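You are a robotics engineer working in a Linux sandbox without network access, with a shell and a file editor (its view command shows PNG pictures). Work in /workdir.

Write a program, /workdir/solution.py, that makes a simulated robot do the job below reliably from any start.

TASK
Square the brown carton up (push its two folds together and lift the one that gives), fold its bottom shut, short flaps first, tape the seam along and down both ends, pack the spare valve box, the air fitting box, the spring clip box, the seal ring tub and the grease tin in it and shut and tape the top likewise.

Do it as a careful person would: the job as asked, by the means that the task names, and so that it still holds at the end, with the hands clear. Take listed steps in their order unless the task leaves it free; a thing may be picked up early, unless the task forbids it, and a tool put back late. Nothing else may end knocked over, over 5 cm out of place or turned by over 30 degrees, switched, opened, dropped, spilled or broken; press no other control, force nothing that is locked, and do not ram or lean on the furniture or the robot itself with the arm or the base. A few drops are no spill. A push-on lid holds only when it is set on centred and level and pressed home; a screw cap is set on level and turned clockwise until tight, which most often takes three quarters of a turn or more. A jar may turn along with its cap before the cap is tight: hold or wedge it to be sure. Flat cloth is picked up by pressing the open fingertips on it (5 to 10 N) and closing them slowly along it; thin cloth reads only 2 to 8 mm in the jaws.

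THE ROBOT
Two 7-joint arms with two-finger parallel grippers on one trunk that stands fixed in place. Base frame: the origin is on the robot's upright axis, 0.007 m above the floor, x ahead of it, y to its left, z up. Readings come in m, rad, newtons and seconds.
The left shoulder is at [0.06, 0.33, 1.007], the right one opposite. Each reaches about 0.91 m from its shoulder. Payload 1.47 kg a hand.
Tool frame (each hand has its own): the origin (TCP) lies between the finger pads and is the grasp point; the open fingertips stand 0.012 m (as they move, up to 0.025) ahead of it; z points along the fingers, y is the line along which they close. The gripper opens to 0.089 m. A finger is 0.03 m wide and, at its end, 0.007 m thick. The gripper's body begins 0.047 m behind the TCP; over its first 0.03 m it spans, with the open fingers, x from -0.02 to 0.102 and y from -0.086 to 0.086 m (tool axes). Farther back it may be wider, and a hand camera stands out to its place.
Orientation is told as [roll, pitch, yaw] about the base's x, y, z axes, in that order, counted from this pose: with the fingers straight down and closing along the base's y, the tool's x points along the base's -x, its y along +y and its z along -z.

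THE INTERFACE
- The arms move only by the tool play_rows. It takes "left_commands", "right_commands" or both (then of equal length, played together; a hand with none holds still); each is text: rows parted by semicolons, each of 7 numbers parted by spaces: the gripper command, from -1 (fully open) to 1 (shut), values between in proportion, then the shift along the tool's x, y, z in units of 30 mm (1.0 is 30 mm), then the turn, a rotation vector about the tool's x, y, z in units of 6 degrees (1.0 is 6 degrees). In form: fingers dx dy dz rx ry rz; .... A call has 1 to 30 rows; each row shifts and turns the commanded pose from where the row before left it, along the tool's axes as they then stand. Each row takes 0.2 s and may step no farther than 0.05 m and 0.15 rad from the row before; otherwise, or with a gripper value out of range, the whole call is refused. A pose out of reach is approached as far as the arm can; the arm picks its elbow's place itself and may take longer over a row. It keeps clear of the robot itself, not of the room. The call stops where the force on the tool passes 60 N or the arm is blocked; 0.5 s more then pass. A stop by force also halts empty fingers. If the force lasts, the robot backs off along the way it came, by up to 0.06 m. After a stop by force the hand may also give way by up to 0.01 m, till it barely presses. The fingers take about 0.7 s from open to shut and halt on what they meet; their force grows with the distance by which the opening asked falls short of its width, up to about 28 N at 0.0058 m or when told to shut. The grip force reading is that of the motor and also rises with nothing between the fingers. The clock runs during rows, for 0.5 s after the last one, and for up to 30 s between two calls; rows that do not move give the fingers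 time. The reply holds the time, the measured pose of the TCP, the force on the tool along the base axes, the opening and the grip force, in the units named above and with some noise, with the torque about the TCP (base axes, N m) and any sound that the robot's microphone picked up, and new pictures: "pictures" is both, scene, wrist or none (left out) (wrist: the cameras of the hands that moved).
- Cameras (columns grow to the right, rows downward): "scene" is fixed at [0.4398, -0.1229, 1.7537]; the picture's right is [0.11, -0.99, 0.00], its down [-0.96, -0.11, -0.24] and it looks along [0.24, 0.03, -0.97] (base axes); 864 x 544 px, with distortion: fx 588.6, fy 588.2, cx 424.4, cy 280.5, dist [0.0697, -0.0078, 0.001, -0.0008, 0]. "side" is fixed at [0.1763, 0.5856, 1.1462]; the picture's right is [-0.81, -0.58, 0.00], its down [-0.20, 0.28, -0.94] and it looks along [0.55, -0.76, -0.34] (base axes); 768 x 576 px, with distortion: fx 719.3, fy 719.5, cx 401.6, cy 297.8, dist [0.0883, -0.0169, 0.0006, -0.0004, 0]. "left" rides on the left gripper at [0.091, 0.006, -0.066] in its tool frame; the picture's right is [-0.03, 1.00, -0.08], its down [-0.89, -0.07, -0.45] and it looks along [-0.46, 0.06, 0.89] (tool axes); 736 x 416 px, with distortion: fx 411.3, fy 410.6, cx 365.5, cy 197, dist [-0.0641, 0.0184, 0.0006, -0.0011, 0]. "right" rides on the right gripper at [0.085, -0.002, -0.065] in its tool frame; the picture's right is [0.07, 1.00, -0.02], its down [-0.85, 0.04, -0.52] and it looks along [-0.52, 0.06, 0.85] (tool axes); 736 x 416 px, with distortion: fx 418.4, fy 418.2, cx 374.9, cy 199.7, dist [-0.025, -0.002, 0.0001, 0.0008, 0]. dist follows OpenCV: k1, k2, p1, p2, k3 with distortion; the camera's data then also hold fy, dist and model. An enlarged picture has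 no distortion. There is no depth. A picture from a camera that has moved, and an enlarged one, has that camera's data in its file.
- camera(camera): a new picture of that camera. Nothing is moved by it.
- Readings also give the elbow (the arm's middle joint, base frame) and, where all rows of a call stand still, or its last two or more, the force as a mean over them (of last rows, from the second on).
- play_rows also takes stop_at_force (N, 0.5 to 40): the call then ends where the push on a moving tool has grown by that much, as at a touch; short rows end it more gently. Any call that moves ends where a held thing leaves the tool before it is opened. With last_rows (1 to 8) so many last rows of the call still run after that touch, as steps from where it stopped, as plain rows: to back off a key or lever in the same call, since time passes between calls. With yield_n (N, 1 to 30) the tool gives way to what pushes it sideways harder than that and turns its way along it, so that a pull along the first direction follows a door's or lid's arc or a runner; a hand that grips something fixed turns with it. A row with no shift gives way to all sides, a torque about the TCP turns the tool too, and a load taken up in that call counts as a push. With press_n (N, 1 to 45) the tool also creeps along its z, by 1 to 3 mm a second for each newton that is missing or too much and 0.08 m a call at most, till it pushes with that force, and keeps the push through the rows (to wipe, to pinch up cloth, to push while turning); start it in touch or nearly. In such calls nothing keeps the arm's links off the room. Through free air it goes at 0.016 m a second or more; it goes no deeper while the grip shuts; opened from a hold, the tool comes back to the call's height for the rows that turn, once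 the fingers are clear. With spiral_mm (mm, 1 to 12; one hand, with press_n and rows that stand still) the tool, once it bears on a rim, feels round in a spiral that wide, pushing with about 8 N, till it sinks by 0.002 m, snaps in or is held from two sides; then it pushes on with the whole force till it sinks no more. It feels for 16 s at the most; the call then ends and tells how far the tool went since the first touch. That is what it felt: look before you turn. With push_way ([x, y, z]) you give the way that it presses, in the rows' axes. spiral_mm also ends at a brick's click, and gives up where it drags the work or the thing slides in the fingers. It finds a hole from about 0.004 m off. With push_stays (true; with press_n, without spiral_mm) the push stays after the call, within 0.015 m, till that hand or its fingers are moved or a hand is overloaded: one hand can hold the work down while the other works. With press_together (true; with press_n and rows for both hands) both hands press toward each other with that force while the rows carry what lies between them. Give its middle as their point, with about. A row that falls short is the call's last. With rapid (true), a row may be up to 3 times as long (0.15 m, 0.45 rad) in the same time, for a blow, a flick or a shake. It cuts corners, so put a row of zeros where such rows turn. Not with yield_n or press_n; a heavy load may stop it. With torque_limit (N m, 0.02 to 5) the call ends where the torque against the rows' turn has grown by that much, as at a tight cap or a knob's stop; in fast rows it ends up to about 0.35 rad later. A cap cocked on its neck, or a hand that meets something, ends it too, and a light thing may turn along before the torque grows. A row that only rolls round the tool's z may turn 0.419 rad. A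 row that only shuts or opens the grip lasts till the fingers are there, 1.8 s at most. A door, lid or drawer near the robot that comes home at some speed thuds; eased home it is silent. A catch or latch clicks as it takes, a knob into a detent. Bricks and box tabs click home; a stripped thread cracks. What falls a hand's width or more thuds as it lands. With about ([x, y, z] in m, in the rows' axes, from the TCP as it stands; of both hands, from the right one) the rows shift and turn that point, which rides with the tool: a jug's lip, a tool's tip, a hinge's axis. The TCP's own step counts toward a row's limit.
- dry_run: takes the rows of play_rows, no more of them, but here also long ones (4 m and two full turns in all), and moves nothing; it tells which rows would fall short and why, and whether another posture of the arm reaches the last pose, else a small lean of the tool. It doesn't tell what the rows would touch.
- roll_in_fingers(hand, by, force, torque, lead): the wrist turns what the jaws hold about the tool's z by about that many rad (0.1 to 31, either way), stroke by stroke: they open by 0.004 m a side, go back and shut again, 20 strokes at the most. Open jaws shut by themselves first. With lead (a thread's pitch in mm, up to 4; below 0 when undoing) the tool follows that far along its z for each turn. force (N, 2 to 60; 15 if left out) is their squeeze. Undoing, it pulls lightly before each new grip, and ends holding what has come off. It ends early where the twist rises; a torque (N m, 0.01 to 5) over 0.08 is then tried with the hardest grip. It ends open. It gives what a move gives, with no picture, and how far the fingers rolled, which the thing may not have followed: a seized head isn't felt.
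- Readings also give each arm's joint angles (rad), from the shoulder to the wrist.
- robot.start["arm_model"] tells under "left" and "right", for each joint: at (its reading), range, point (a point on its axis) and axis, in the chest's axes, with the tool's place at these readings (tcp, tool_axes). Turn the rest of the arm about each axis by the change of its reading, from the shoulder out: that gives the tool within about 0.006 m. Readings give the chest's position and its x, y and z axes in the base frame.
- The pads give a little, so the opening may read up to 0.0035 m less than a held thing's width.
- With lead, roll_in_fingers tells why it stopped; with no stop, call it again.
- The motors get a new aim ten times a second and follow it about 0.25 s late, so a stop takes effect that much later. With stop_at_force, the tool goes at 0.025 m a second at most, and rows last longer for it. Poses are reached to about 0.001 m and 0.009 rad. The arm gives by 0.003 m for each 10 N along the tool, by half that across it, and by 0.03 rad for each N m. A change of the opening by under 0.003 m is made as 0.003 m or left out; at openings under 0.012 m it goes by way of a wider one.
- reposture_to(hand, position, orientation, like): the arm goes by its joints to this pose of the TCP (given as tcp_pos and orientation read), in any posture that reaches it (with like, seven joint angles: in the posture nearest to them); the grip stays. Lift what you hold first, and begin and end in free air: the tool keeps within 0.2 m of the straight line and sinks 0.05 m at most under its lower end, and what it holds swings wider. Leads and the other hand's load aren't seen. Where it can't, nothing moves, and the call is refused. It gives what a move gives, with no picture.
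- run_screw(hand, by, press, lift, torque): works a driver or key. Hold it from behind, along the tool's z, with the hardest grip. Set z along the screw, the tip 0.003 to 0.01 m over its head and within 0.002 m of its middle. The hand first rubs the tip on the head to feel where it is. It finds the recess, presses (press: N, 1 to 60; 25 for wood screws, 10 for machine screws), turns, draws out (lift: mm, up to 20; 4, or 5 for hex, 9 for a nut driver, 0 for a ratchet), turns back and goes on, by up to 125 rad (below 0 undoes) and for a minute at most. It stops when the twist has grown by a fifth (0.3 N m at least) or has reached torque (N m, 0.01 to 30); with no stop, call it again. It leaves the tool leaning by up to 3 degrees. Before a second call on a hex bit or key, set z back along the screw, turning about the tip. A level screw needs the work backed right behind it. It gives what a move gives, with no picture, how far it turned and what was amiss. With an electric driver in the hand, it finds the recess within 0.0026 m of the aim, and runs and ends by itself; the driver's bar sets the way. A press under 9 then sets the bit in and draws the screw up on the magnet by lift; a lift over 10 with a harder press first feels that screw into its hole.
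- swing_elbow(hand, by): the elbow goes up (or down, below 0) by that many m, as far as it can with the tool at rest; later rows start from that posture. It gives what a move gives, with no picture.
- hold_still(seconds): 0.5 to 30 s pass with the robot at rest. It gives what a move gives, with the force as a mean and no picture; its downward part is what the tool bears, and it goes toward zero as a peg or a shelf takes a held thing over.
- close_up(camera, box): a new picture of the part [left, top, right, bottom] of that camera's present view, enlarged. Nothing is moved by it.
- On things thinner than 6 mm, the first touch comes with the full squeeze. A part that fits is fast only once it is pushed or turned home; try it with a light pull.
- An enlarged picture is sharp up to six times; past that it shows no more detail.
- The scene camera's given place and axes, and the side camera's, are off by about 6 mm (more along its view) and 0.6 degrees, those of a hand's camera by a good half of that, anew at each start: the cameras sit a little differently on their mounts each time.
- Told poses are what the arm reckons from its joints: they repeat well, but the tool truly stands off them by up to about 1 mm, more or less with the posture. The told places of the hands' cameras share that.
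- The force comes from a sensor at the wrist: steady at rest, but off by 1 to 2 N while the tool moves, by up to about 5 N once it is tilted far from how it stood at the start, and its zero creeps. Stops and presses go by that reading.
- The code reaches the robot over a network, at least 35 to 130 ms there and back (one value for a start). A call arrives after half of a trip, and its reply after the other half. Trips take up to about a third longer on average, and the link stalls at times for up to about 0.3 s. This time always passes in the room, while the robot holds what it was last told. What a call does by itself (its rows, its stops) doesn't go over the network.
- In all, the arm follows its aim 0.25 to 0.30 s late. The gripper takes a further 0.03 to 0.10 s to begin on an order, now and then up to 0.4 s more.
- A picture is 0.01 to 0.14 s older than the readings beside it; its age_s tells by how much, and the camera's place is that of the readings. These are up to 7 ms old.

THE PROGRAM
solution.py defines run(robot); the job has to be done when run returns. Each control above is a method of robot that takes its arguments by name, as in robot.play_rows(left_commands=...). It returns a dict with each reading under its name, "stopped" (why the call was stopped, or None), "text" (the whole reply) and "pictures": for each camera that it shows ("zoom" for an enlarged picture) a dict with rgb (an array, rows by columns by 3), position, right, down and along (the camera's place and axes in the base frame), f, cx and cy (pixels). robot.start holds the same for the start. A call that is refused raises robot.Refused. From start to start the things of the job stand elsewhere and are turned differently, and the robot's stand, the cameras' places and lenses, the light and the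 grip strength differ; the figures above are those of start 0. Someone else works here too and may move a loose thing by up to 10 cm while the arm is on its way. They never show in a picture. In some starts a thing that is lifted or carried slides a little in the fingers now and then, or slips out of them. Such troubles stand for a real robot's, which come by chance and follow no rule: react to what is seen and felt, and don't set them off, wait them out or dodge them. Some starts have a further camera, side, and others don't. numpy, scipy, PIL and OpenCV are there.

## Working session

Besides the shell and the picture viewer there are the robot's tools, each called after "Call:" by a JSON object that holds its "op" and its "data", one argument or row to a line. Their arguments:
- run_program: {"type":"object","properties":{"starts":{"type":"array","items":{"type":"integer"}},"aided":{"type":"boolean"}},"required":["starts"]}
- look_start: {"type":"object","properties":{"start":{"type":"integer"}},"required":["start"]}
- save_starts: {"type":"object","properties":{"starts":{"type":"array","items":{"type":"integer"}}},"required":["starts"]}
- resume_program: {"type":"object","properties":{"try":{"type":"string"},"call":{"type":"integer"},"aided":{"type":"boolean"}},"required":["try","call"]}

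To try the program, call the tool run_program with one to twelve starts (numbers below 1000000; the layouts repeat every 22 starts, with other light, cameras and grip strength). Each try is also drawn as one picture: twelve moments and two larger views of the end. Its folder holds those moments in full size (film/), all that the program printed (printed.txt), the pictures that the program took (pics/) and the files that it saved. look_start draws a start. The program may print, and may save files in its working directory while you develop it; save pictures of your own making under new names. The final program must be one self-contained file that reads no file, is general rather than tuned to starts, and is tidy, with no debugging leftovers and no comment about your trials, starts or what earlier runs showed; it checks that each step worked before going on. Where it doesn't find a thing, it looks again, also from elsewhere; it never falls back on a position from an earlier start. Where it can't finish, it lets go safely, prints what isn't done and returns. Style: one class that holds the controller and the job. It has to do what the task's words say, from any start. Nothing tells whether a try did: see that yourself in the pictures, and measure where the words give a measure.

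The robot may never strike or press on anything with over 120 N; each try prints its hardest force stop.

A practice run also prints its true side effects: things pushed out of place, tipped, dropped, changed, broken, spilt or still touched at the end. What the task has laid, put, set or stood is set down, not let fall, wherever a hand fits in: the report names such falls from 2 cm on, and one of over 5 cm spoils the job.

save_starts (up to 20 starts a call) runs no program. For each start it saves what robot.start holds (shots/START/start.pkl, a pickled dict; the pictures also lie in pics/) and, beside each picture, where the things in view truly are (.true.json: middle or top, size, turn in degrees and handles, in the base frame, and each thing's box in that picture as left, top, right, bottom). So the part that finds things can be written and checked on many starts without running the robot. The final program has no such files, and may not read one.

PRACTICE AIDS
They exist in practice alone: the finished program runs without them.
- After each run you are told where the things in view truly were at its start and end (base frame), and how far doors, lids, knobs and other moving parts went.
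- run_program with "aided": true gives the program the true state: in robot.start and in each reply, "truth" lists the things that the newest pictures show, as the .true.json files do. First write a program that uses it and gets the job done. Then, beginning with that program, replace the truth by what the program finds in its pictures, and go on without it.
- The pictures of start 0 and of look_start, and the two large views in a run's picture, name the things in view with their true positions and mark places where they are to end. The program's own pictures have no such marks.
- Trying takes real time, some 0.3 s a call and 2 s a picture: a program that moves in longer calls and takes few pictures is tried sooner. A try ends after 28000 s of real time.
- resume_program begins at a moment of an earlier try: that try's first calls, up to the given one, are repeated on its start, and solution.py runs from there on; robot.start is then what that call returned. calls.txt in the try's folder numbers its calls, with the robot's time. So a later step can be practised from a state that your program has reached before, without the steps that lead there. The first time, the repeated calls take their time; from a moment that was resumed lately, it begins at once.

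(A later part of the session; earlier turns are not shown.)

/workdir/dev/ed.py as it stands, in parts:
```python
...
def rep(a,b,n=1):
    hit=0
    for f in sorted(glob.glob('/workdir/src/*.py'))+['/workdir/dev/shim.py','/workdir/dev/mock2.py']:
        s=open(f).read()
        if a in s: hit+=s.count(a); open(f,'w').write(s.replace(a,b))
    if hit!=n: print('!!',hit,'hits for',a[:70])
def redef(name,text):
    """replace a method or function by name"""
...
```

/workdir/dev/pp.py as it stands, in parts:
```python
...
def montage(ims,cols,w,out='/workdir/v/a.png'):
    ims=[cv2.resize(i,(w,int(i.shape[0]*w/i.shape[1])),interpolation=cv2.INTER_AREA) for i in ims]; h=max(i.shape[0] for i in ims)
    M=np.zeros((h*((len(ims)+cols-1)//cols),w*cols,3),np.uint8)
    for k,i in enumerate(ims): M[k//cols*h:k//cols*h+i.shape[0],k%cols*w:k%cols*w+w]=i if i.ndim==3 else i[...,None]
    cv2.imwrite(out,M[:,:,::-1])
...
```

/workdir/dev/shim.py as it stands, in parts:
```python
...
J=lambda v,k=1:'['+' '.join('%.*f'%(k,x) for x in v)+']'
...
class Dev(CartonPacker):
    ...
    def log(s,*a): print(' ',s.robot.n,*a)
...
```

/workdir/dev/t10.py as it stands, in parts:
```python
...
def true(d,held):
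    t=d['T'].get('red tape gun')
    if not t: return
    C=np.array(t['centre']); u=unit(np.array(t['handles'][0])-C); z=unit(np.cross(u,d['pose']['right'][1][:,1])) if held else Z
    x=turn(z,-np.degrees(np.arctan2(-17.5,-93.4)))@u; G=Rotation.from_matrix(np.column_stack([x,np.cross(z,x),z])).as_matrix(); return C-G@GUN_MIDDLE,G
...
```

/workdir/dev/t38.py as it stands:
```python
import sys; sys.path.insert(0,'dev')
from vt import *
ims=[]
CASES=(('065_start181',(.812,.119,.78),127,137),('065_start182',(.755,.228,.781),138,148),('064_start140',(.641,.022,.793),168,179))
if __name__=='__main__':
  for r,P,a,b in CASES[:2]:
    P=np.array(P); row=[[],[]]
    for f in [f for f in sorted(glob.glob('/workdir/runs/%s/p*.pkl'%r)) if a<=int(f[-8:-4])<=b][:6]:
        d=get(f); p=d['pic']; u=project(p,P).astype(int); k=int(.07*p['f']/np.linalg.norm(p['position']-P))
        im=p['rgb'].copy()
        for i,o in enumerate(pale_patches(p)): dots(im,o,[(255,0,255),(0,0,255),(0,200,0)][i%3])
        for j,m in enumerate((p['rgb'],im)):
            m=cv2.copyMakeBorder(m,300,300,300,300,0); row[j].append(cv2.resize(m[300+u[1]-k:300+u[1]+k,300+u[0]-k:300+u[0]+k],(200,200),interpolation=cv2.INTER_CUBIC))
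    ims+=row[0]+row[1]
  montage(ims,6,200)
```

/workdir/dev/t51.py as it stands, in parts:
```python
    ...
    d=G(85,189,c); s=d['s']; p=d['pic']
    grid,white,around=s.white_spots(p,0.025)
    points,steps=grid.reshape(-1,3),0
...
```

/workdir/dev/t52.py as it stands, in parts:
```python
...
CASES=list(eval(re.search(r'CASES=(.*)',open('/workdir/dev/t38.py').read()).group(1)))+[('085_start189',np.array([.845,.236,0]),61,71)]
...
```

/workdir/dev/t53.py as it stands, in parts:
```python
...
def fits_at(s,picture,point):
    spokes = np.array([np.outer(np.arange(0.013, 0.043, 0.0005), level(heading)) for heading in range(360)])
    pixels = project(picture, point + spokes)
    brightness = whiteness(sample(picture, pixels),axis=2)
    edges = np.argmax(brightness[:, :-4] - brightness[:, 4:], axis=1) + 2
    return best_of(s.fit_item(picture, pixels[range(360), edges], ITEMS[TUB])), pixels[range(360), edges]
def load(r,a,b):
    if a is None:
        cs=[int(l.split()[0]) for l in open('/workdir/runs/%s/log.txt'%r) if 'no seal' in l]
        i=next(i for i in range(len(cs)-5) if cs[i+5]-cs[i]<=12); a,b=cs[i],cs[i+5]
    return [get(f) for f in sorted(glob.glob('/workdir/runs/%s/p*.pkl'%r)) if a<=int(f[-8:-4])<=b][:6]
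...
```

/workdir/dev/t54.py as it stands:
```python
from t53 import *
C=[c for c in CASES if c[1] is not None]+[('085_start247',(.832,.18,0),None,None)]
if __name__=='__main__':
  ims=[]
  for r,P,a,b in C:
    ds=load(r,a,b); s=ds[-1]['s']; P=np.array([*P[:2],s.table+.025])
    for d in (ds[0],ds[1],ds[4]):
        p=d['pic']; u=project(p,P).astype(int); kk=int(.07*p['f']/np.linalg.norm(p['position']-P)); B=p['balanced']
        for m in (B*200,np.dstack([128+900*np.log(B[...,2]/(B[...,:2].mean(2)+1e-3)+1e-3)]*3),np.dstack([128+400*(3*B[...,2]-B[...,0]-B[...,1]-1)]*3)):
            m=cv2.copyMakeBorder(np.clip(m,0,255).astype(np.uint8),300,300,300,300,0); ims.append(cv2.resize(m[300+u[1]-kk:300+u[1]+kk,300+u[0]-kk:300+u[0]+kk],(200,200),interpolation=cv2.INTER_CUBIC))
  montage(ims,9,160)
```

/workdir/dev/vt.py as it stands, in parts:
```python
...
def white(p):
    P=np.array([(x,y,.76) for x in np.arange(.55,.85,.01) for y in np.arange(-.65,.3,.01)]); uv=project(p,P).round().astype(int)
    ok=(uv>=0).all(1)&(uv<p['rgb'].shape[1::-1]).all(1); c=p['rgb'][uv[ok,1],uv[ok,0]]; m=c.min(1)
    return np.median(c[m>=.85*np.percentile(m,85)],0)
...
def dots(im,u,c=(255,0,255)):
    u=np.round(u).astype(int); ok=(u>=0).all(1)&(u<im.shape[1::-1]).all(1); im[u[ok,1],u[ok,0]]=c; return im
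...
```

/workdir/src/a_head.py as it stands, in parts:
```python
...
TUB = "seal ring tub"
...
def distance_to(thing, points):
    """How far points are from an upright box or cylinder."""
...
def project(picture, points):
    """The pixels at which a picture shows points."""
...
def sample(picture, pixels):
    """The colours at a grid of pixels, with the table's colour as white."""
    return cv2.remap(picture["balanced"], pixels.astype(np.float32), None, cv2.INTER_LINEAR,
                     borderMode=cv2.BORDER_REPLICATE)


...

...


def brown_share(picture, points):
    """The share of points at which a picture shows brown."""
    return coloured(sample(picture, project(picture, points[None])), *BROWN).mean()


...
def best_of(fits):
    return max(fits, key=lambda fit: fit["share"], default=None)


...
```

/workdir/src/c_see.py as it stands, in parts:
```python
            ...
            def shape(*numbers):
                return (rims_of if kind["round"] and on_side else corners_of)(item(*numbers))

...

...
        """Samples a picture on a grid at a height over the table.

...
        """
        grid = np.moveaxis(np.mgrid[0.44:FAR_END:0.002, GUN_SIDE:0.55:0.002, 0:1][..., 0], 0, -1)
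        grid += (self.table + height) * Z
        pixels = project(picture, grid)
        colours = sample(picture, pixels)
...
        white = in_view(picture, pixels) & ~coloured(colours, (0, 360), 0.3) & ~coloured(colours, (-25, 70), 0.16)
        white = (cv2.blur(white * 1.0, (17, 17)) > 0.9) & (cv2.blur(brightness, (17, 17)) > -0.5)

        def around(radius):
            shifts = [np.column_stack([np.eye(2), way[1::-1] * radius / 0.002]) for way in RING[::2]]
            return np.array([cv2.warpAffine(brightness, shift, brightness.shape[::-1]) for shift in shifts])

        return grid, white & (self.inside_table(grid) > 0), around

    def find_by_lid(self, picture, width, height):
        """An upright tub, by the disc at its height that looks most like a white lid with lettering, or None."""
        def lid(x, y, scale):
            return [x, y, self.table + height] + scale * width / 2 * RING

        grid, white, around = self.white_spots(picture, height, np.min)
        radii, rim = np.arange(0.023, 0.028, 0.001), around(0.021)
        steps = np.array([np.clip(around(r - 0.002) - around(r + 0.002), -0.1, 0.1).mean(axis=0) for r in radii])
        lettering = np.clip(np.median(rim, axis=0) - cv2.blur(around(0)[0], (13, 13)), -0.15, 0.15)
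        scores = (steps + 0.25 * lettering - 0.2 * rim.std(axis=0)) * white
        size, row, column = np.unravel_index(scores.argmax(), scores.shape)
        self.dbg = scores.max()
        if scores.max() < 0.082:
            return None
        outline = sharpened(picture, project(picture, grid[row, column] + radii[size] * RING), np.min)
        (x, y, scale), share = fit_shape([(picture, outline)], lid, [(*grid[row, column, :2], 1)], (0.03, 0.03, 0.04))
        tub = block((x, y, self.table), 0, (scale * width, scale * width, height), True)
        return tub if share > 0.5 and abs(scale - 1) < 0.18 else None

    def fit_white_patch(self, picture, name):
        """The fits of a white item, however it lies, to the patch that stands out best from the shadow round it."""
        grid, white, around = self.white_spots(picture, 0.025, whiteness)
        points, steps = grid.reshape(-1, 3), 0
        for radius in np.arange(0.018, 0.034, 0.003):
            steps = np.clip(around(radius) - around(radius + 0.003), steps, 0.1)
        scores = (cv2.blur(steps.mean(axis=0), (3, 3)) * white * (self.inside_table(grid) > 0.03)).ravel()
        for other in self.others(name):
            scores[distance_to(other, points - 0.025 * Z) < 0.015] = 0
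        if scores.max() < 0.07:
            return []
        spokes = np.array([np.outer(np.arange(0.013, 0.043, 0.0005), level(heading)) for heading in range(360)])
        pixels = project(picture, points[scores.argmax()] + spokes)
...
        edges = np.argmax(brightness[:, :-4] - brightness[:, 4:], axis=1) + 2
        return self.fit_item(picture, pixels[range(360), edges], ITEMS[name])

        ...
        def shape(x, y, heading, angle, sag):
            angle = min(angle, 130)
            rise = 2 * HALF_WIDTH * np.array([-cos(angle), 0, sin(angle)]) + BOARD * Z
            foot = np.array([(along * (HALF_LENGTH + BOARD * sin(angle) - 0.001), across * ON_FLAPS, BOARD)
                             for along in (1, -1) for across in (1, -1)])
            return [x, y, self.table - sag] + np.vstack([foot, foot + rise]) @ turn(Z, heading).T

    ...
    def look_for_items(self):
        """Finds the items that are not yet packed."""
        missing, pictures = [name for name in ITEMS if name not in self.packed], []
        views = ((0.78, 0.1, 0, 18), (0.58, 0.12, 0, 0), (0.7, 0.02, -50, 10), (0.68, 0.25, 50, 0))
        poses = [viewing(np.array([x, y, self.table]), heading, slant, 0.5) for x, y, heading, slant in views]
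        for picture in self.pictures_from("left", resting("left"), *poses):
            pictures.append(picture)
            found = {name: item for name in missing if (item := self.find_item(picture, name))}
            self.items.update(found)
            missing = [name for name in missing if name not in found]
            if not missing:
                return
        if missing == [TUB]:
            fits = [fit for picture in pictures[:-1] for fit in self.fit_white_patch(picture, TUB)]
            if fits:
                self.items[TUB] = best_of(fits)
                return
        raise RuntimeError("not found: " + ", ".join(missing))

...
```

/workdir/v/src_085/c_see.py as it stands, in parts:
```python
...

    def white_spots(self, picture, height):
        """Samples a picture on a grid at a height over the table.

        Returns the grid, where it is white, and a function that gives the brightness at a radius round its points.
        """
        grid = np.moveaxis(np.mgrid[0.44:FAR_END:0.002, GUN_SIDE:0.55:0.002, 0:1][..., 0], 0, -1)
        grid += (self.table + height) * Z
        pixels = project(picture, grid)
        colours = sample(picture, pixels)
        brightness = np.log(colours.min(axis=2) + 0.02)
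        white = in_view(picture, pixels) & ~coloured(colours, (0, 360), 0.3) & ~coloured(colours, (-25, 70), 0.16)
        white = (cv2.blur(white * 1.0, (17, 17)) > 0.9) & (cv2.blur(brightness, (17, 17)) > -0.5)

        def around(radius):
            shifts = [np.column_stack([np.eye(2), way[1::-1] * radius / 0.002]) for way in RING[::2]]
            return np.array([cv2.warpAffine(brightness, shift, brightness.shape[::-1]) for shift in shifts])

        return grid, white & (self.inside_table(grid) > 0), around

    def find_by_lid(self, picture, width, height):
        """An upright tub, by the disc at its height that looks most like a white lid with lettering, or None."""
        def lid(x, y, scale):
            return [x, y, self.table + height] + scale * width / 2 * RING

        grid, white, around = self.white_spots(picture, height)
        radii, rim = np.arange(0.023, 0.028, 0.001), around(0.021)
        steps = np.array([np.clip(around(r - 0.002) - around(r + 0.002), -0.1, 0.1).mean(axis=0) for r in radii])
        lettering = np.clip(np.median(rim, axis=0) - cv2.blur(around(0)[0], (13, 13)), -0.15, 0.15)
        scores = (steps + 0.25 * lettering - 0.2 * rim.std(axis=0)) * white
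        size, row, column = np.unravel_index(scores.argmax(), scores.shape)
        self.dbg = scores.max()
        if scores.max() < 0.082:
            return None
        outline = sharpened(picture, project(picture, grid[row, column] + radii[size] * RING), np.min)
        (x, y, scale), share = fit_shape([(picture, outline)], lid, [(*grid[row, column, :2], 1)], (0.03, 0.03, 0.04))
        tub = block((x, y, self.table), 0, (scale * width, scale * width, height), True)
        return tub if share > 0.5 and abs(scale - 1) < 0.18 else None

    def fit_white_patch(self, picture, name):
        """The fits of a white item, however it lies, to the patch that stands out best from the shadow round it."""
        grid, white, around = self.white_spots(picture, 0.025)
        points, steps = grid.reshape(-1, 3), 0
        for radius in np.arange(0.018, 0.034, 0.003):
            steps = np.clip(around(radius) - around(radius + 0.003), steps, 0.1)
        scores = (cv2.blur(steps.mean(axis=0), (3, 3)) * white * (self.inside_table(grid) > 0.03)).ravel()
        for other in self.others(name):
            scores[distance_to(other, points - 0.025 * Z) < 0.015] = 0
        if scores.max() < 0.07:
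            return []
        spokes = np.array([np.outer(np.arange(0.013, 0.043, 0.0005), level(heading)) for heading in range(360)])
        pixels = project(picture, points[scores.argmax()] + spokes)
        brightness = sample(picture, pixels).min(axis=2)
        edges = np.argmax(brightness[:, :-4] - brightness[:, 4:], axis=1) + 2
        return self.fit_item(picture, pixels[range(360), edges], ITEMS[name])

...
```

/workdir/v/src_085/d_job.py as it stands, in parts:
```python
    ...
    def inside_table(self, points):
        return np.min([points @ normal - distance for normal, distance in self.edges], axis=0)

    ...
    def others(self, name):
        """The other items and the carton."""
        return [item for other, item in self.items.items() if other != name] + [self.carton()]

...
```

View /workdir/v/a.png

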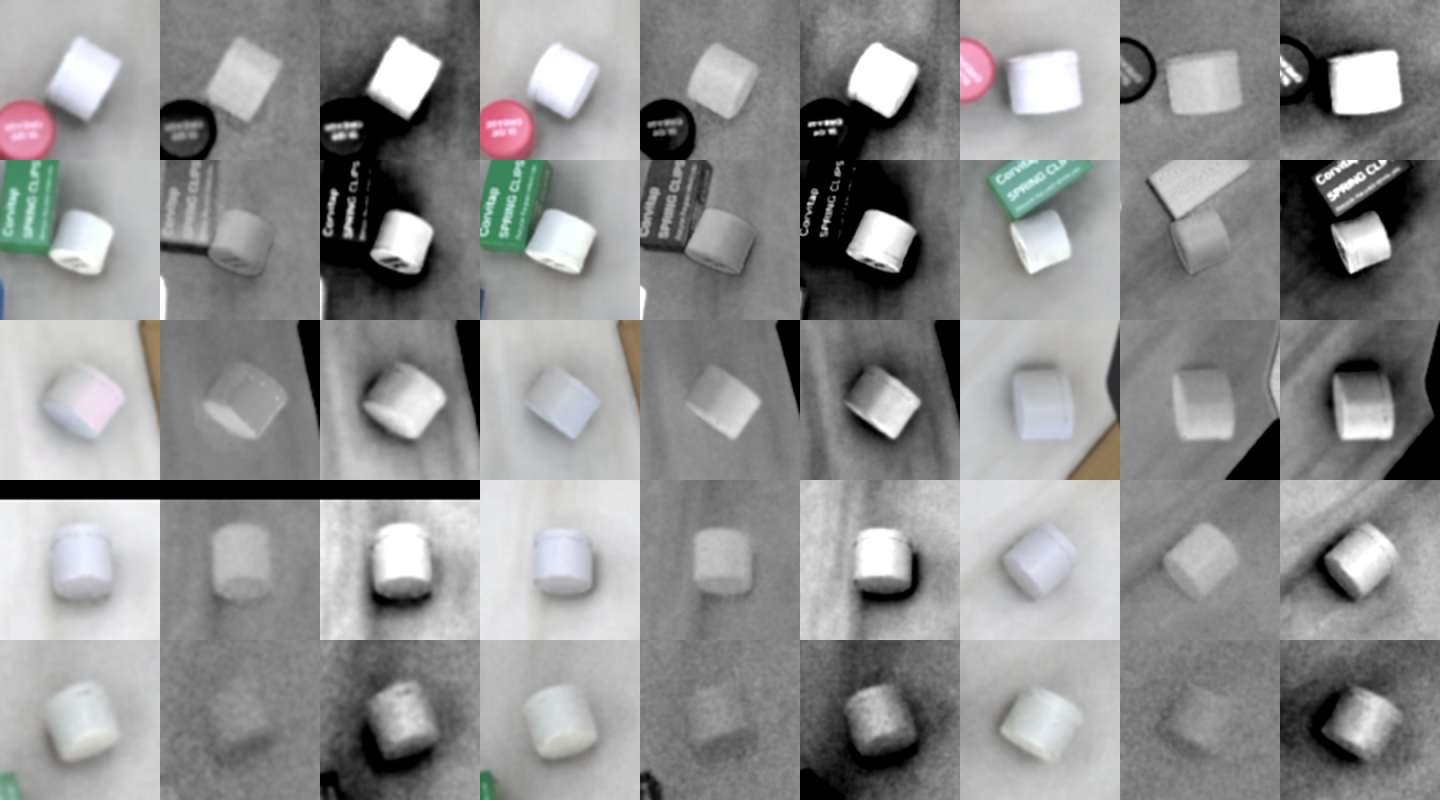

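```bash
cd /workdir && cp -r src v/src_085 && cat dev/ed.py && python3 - <<'E'
import sys; sys.path.insert(0,'dev')
from ed import *
rep('''def brown_share(''','''def whiteness(colours, axis):
    """A brightness that sets plain white off from the table's warmer white."""
    red, green, blue = np.moveaxis(colours, axis, 0)
    return np.clip(3 * blue - red - green, 0, 1.3 * colours.min(axis))


def brown_share(''')
rep('def white_spots(self, picture, height):','def white_spots(self, picture, height, measure):')
rep("Returns the grid, where it is white, and a function that gives the brightness at a radius round its points.","Returns the grid, where it is white, and a function that gives a measure of brightness round its points.")
rep('np.log(colours.min(axis=2) + 0.02)','np.log(measure(colours, axis=2) + 0.02)')
rep('self.white_spots(picture, height)','self.white_spots(picture, height, np.min)')
rep('self.white_spots(picture, 0.025)','self.white_spots(picture, 0.025, whiteness)')
rep('sample(picture, pixels).min(axis=2)','whiteness(sample(picture, pixels), axis=2)')
E
cd dev && sed -i 's/white_spots(p,0.025)/white_spots(p,0.025,whiteness)/' t52.py && sed -i 's/sample(picture, pixels).min(axis=2)/whiteness(sample(picture, pixels),axis=2)/' t53.py && python3 t53.py
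```

```text
import glob
def rep(a,b,n=1):
    hit=0
    for f in sorted(glob.glob('/workdir/src/*.py'))+['/workdir/dev/shim.py','/workdir/dev/mock2.py']:
        s=open(f).read()
        if a in s: hit+=s.count(a); open(f,'w').write(s.replace(a,b))
    if hit!=n: print('!!',hit,'hits for',a[:70])
def redef(name,text):
    """replace a method or function by name"""
    import re
    for f in sorted(glob.glob('/workdir/src/*.py')):
        s=open(f).read(); m=re.search(r'^( *)def %s\('%name,s,re.M)
        if m and len(m.group(1))<=4:
            e=re.compile(r'\n\n+(?= {0,%d}\S)'%len(m.group(1))).search(s,m.end())
            end=e.start() if e else len(s.rstrip('\n'))
            new=s[:m.start()]+text.strip('\n')+s[end:] if text.strip() else s[:m.start()].rstrip('\n')+s[end:]
            open(f,'w').write(new); return
    print('!! no def',name)
065_start181 (0.812, 0.119, 0.78)
   [0.814 0.116] 0.1 [0.97, 0.98, 0.83, 0.98, 0.94]
   [0.738 0.286] 0.076 [0.71, None, None, None, None]
   [ 0.586 -0.032] 0.068 [None, None, None, None, None]
   [0.762 0.212] 0.065 [0.82, 0.71, 0.74, None, 0.76]
   [0.592 0.144] 0.065 [0.73, None, None, None, None]
   [0.726 0.194] 0.059 [0.72, None, None, None, None]
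065_start182 (0.755, 0.228, 0.781)
   [0.75  0.228] 0.1 [0.97, 0.96, 0.95, None, 0.96]
   [ 0.934 -0.35 ] 0.085 [None, None, None, 0.76, 0.73]
   [ 0.944 -0.298] 0.082 [None, None, None, None, None]
   [ 0.978 -0.146] 0.081 [None, None, None, None, None]
   [ 0.972 -0.206] 0.08 [0.75, None, None, None, 0.73]
   [0.74 0.31] 0.073 [0.74, None, None, None, None]
064_start140 (0.641, 0.022, 0.793)
   [0.636 0.016] 0.095 [0.9, 0.78, 0.84, 0.76, 0.93]
   [ 0.974 -0.136] 0.077 [None, 0.71, None, None, None]
   [ 0.982 -0.08 ] 0.073 [None, None, 0.71, None, None]
   [ 0.956 -0.176] 0.066 [None, None, None, 0.84, None]
   [ 0.548 -0.368] 0.064 [0.74, 0.71, None, 0.72, None]
   [0.49  0.454] 0.058 [0.7, None, None, None, None]
085_start189 [0.845 0.236 0.   ]
   [0.846 0.238] 0.09 [0.78, 0.7, None, None, None]
   [ 0.638 -0.116] 0.078 [None, None, None, None, 0.71]
   [ 0.702 -0.114] 0.067 [None, None, None, None, None]
   [ 0.598 -0.112] 0.06 [None, None, None, None, None]
   [ 0.61  -0.008] 0.06 [0.73, None, None, None, None]
   [0.568 0.348] 0.059 [0.72, None, 0.74, 0.74, None]
065_start183 None
   [ 0.92  -0.104] 0.092 [None, None, 0.72, None, None]
   [ 0.538 -0.308] 0.075 [None, None, 0.7, 0.76, None]
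   [ 0.93  -0.178] 0.074 [None, None, None, None, None]
   [ 0.876 -0.166] 0.072 [None, None, None, None, None]
   [0.704 0.268] 0.07 [0.72, None, None, None, None]
   [ 0.974 -0.08 ] 0.07 [0.71, None, None, None, None]
082_start302 None
   [ 0.904 -0.218] 0.086 [None, None, None, None, None]
   [ 0.89  -0.104] 0.086 [None, None, None, None, None]
   [ 0.924 -0.316] 0.078 [None, None, None, 0.78, None]
   [ 0.92  -0.356] 0.072 [None, None, None, None, None]
   [ 0.896 -0.178] 0.07 [None, None, None, None, None]
   [ 0.906 -0.258] 0.068 [None, None, None, None, None]
085_start247 None
   [0.832 0.18 ] 0.088 [0.82, 0.94, 0.87, 0.91, 0.83]
   [0.728 0.424] 0.075 [0.78, None, None, 0.7, 0.73]
   [ 0.588 -0.032] 0.069 [None, None, None, 0.71, 0.72]
   [0.718 0.282] 0.068 [0.7, 0.75, 0.7, None, None]
   [0.592 0.15 ] 0.067 [0.79, 0.71, 0.74, None, 0.73]
   [0.768 0.432] 0.066 [0.81, None, None, None, None]
```

```bash
cd /workdir/dev && cat > t55.py <<'E'
from t54 import *
import json
H=[]
for f in glob.glob('/workdir/shots/*/pics/*scene*.true.json'):
    T=json.load(open(f)); T=T if isinstance(T,list) else T.get('things',T)
    for t in T:
        if t['name']==TUB: H.append((int(f.split('/')[3])%22,*np.round(t['size'],4).tolist()))
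print(sorted(set(H)))
ims=[]
r,P,a,b=C[3]
ds=load(r,a,b); s=ds[-1]['s']; P=np.array([.846,.238,s.table+.025])
for d in (ds[0],ds[1],ds[3],ds[4]):
    p=d['pic']; f,o=fits_at(s,p,P); u=project(p,P).astype(int); kk=int(.06*p['f']/np.linalg.norm(p['position']-P))
    print(f, [ (x['foot'],round(x['share'],2)) for x in s.fit_white_patch(p,TUB)])
    m=cv2.copyMakeBorder(dots(p['rgb'].copy(),o[::4]),300,300,300,300,0); ims.append(cv2.resize(m[300+u[1]-kk:300+u[1]+kk,300+u[0]-kk:300+u[0]+kk],(300,300),interpolation=cv2.INTER_CUBIC))
montage(ims,4,300)
E
python3 t55.py
```

```text
[(0, 0.048, 0.048, 0.041), (1, 0.049, 0.049, 0.042), (2, 0.054, 0.054, 0.039), (3, 0.051, 0.051, 0.041), (4, 0.048, 0.048, 0.037), (5, 0.053, 0.053, 0.041), (6, 0.047, 0.047, 0.038), (7, 0.048, 0.048, 0.041), (8, 0.054, 0.054, 0.039), (9, 0.049, 0.049, 0.043), (10, 0.054, 0.054, 0.042), (11, 0.051, 0.051, 0.038), (12, 0.051, 0.051, 0.038), (13, 0.048, 0.048, 0.04), (14, 0.054, 0.054, 0.043), (15, 0.047, 0.047, 0.04), (16, 0.054, 0.054, 0.042), (17, 0.049, 0.049, 0.041), (18, 0.053, 0.053, 0.041), (19, 0.051, 0.051, 0.041), (20, 0.047, 0.047, 0.041), (21, 0.052, 0.052, 0.042)]
{'foot': array([0.846, 0.236, 0.761]), 'heading': np.float64(266.85464633746267), 'size': array([0.065, 0.065, 0.04 ]), 'round': True, 'share': np.float64(0.7840299018128786)} [(array([0.845, 0.237, 0.761]), np.float64(0.78)), (array([0.846, 0.236, 0.761]), np.float64(0.78))]
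{'foot': array([0.847, 0.232, 0.761]), 'heading': np.float64(183.0911526740573), 'size': array([0.065, 0.065, 0.04 ]), 'round': True, 'share': np.float64(0.7050709031753544)} []
None []
None []
```

View /workdir/v/a.png

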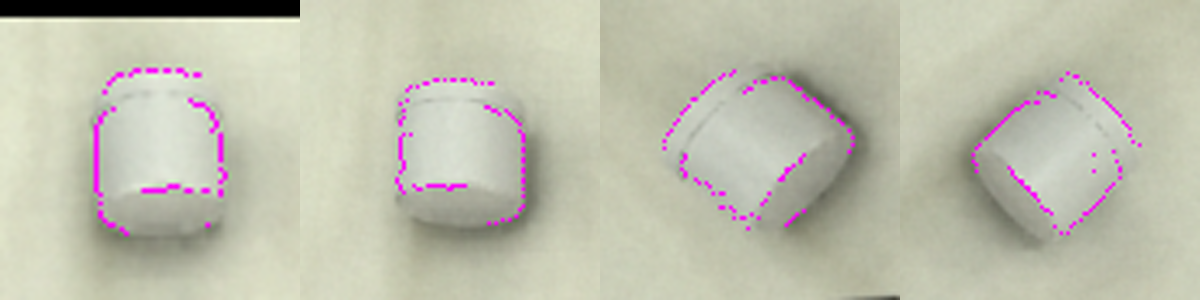

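```bash
cd /workdir && python3 - <<'E'
import sys; sys.path.insert(0,'dev')
from ed import *
redef('whiteness','''def blueness(colours, axis):
    """A measure that sets plain white off from the table's warmer white, whatever the shade."""
    red, green, blue = np.moveaxis(colours, axis, 0)
    return blue * blue / (red * green + 0.02)''')
rep("Returns the grid, where it is white, and a function that gives a measure of brightness round its points.","Returns the grid, where it is white, and a function that gives a measure of colour at a radius round its points.")
rep('def fit_white_patch(self, picture, name):','def fit_white_patch(self, picture, name, measure):')
rep('to the patch that stands out best from the shadow round it.','to the patch that stands out best by a measure of colour.')
rep('self.white_spots(picture, 0.025, whiteness)','self.white_spots(picture, 0.025, measure)')
rep('''        brightness = whiteness(sample(picture, pixels), axis=2)
        edges = np.argmax(brightness[:, :-4] - brightness[:, 4:], axis=1) + 2''','''        values = measure(sample(picture, pixels), axis=2)
        edges = np.argmax(values[:, :-4] - values[:, 4:], axis=1) + 2''')
rep('brightness = np.log(measure(colours, axis=2) + 0.02)','values = np.log(measure(colours, axis=2) + 0.02)')
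rep('cv2.blur(brightness, (17, 17))','cv2.blur(values, (17, 17))')
rep('cv2.warpAffine(brightness, shift, brightness.shape[::-1])','cv2.warpAffine(values, shift, values.shape[::-1])')
rep('''            fits = [fit for picture in pictures[:-1] for fit in self.fit_white_patch(picture, TUB)]''','''            fits = [fit for picture, measure in itertools.product(pictures[:-1], (np.min, blueness))
                    for fit in self.fit_white_patch(picture, TUB, measure)]''')
E
awk 'length>120' src/*.py
cd dev && cat > t56.py <<'E'
from t53 import *
for r,P,a,b in CASES:
    ds=load(r,a,b); s=ds[-1]['s']; print(r,P); t=time.process_time()
    for m in (np.min,blueness):
        print('  ',m.__name__,[x and (J(x['foot'][:2],3),round(float(x['share']),2)) for d in ds[:5] for x in [best_of(s.fit_white_patch(d['pic'],TUB,m))]])
    print('   t',round(time.process_time()-t,1))
E
python3 t56.py
```

```text
065_start181 (0.812, 0.119, 0.78)
   min [('[0.814 0.118]', 0.96), ('[0.812 0.117]', 0.98), None, ('[0.813 0.119]', 0.97), ('[0.812 0.117]', 0.94)]
   blueness [('[0.813 0.118]', 0.97), ('[0.812 0.117]', 0.96), None, ('[0.812 0.118]', 0.96), ('[0.812 0.117]', 0.93)]
   t 4.6
065_start182 (0.755, 0.228, 0.781)
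   min [('[0.755 0.228]', 0.97), ('[0.755 0.229]', 0.96), ('[0.755 0.228]', 0.95), None, ('[0.755 0.228]', 0.96)]
   blueness [None, ('[0.755 0.229]', 0.94), ('[0.755 0.228]', 0.95), None, None]
   t 4.2
064_start140 (0.641, 0.022, 0.793)
   min [None, ('[0.639 0.017]', 0.8), ('[0.639 0.016]', 0.79), ('[0.639 0.017]', 0.82), ('[0.641 0.019]', 0.93)]
   blueness [None, ('[0.639 0.022]', 0.81), None, ('[0.641 0.021]', 0.85), None]
   t 4.2
085_start189 [0.845 0.236 0.   ]
   min [None, None, None, None, None]
   blueness [None, None, None, None, None]
   t 5.0
065_start183 None
   min [None, None, None, None, None]
   blueness [None, None, None, None, None]
   t 4.6
082_start302 None
   min [None, None, None, None, None]
   blueness [None, None, None, None, None]
   t 4.1
085_start247 None
   min [('[0.831 0.180]', 0.96), ('[0.830 0.180]', 0.94), None, ('[0.831 0.180]', 0.97), ('[0.830 0.180]', 0.91)]
   blueness [None, None, None, None, None]
   t 4.4
```

```bash
cd /workdir/dev && cat > t57.py <<'E'
from t54 import *
def sm(s,p,m):
    grid,white,around=s.white_spots(p,0.025,m)
    points,steps=grid.reshape(-1,3),0
    for radius in np.arange(0.018,0.034,0.003):
        steps=np.clip(around(radius)-around(radius+0.003),steps,0.1)
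    sc=(cv2.blur(steps.mean(axis=0),(3,3))*white*(s.inside_table(grid)>0.03)).ravel()
    for other in s.others(TUB): sc[distance_to(other,points-0.025*Z)<0.015]=0
    return points,sc
for r,P,a,b in C:
    ds=load(r,a,b); s=ds[-1]['s']; P=np.array(P)
    for k in (1,1.5,2):
        m=lambda c,axis: blueness(c,axis)**k
        maps=[sm(s,d['pic'],m) for d in ds[:5]]; pts=maps[0][0]; M=np.array([x[1] for x in maps])
        near=np.linalg.norm(pts[:,:2]-P[:2],axis=1)<0.03; far=np.linalg.norm(pts[:,:2]-P[:2],axis=1)>0.06
        print(r,k,'near',M[:,near].max(1).round(3),'far',M[:,far].max(1).round(3),[x and round(float(x['share']),2) for d in ds[:5] for x in [best_of(s.fit_white_patch(d['pic'],TUB,m))]])
E
python3 t57.py
```

```text
065_start181 1 near [0.084 0.083 0.059 0.084 0.082] far [0.054 0.064 0.058 0.079 0.058] [0.97, 0.96, None, 0.96, 0.93]
065_start181 1.5 near [0.097 0.096 0.067 0.097 0.098] far [0.06  0.075 0.062 0.087 0.068] [0.97, 0.98, None, 0.97, 0.92]
065_start181 2 near [0.1   0.099 0.07  0.1   0.1  ] far [0.063 0.083 0.065 0.092 0.08 ] [0.97, 0.98, None, 0.97, 0.9]
065_start182 1 near [0.057 0.077 0.077 0.066 0.06 ] far [0.06  0.066 0.059 0.067 0.057] [None, 0.94, 0.95, None, None]
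065_start182 1.5 near [0.077 0.09  0.09  0.079 0.078] far [0.064 0.071 0.065 0.075 0.062] [0.97, 0.94, 0.96, 0.77, 0.91]
065_start182 2 near [0.085 0.094 0.093 0.085 0.085] far [0.068 0.076 0.069 0.081 0.066] [0.97, 0.93, 0.95, 0.76, 0.91]
064_start140 1 near [0.043 0.073 0.062 0.071 0.065] far [0.055 0.059 0.056 0.064 0.052] [None, 0.81, None, 0.85, None]
064_start140 1.5 near [0.064 0.084 0.078 0.084 0.085] far [0.059 0.07  0.058 0.075 0.064] [None, 0.8, 0.9, 0.84, 0.94]
064_start140 2 near [0.079 0.089 0.087 0.089 0.093] far [0.061 0.075 0.059 0.08  0.073] [0.95, 0.85, 0.91, 0.86, 0.94]
085_start189 1 near [0.045 0.053 0.    0.054 0.055] far [0.065 0.087 0.07  0.07  0.074] [None, None, None, None, None]
085_start189 1.5 near [0.067 0.079 0.    0.077 0.077] far [0.068 0.09  0.072 0.072 0.083] [None, None, None, 0.95, None]
085_start189 2 near [0.082 0.092 0.    0.09  0.09 ] far [0.069 0.092 0.074 0.074 0.089] [0.92, None, None, 0.94, 0.9]
085_start247 1 near [0.022 0.028 0.024 0.032 0.03 ] far [0.052 0.065 0.054 0.077 0.073] [None, None, None, None, None]
085_start247 1.5 near [0.033 0.041 0.036 0.048 0.045] far [0.059 0.073 0.062 0.08  0.063] [None, None, None, None, None]
085_start247 2 near [0.045 0.055 0.048 0.061 0.059] far [0.063 0.074 0.067 0.072 0.069] [None, None, None, None, None]
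```

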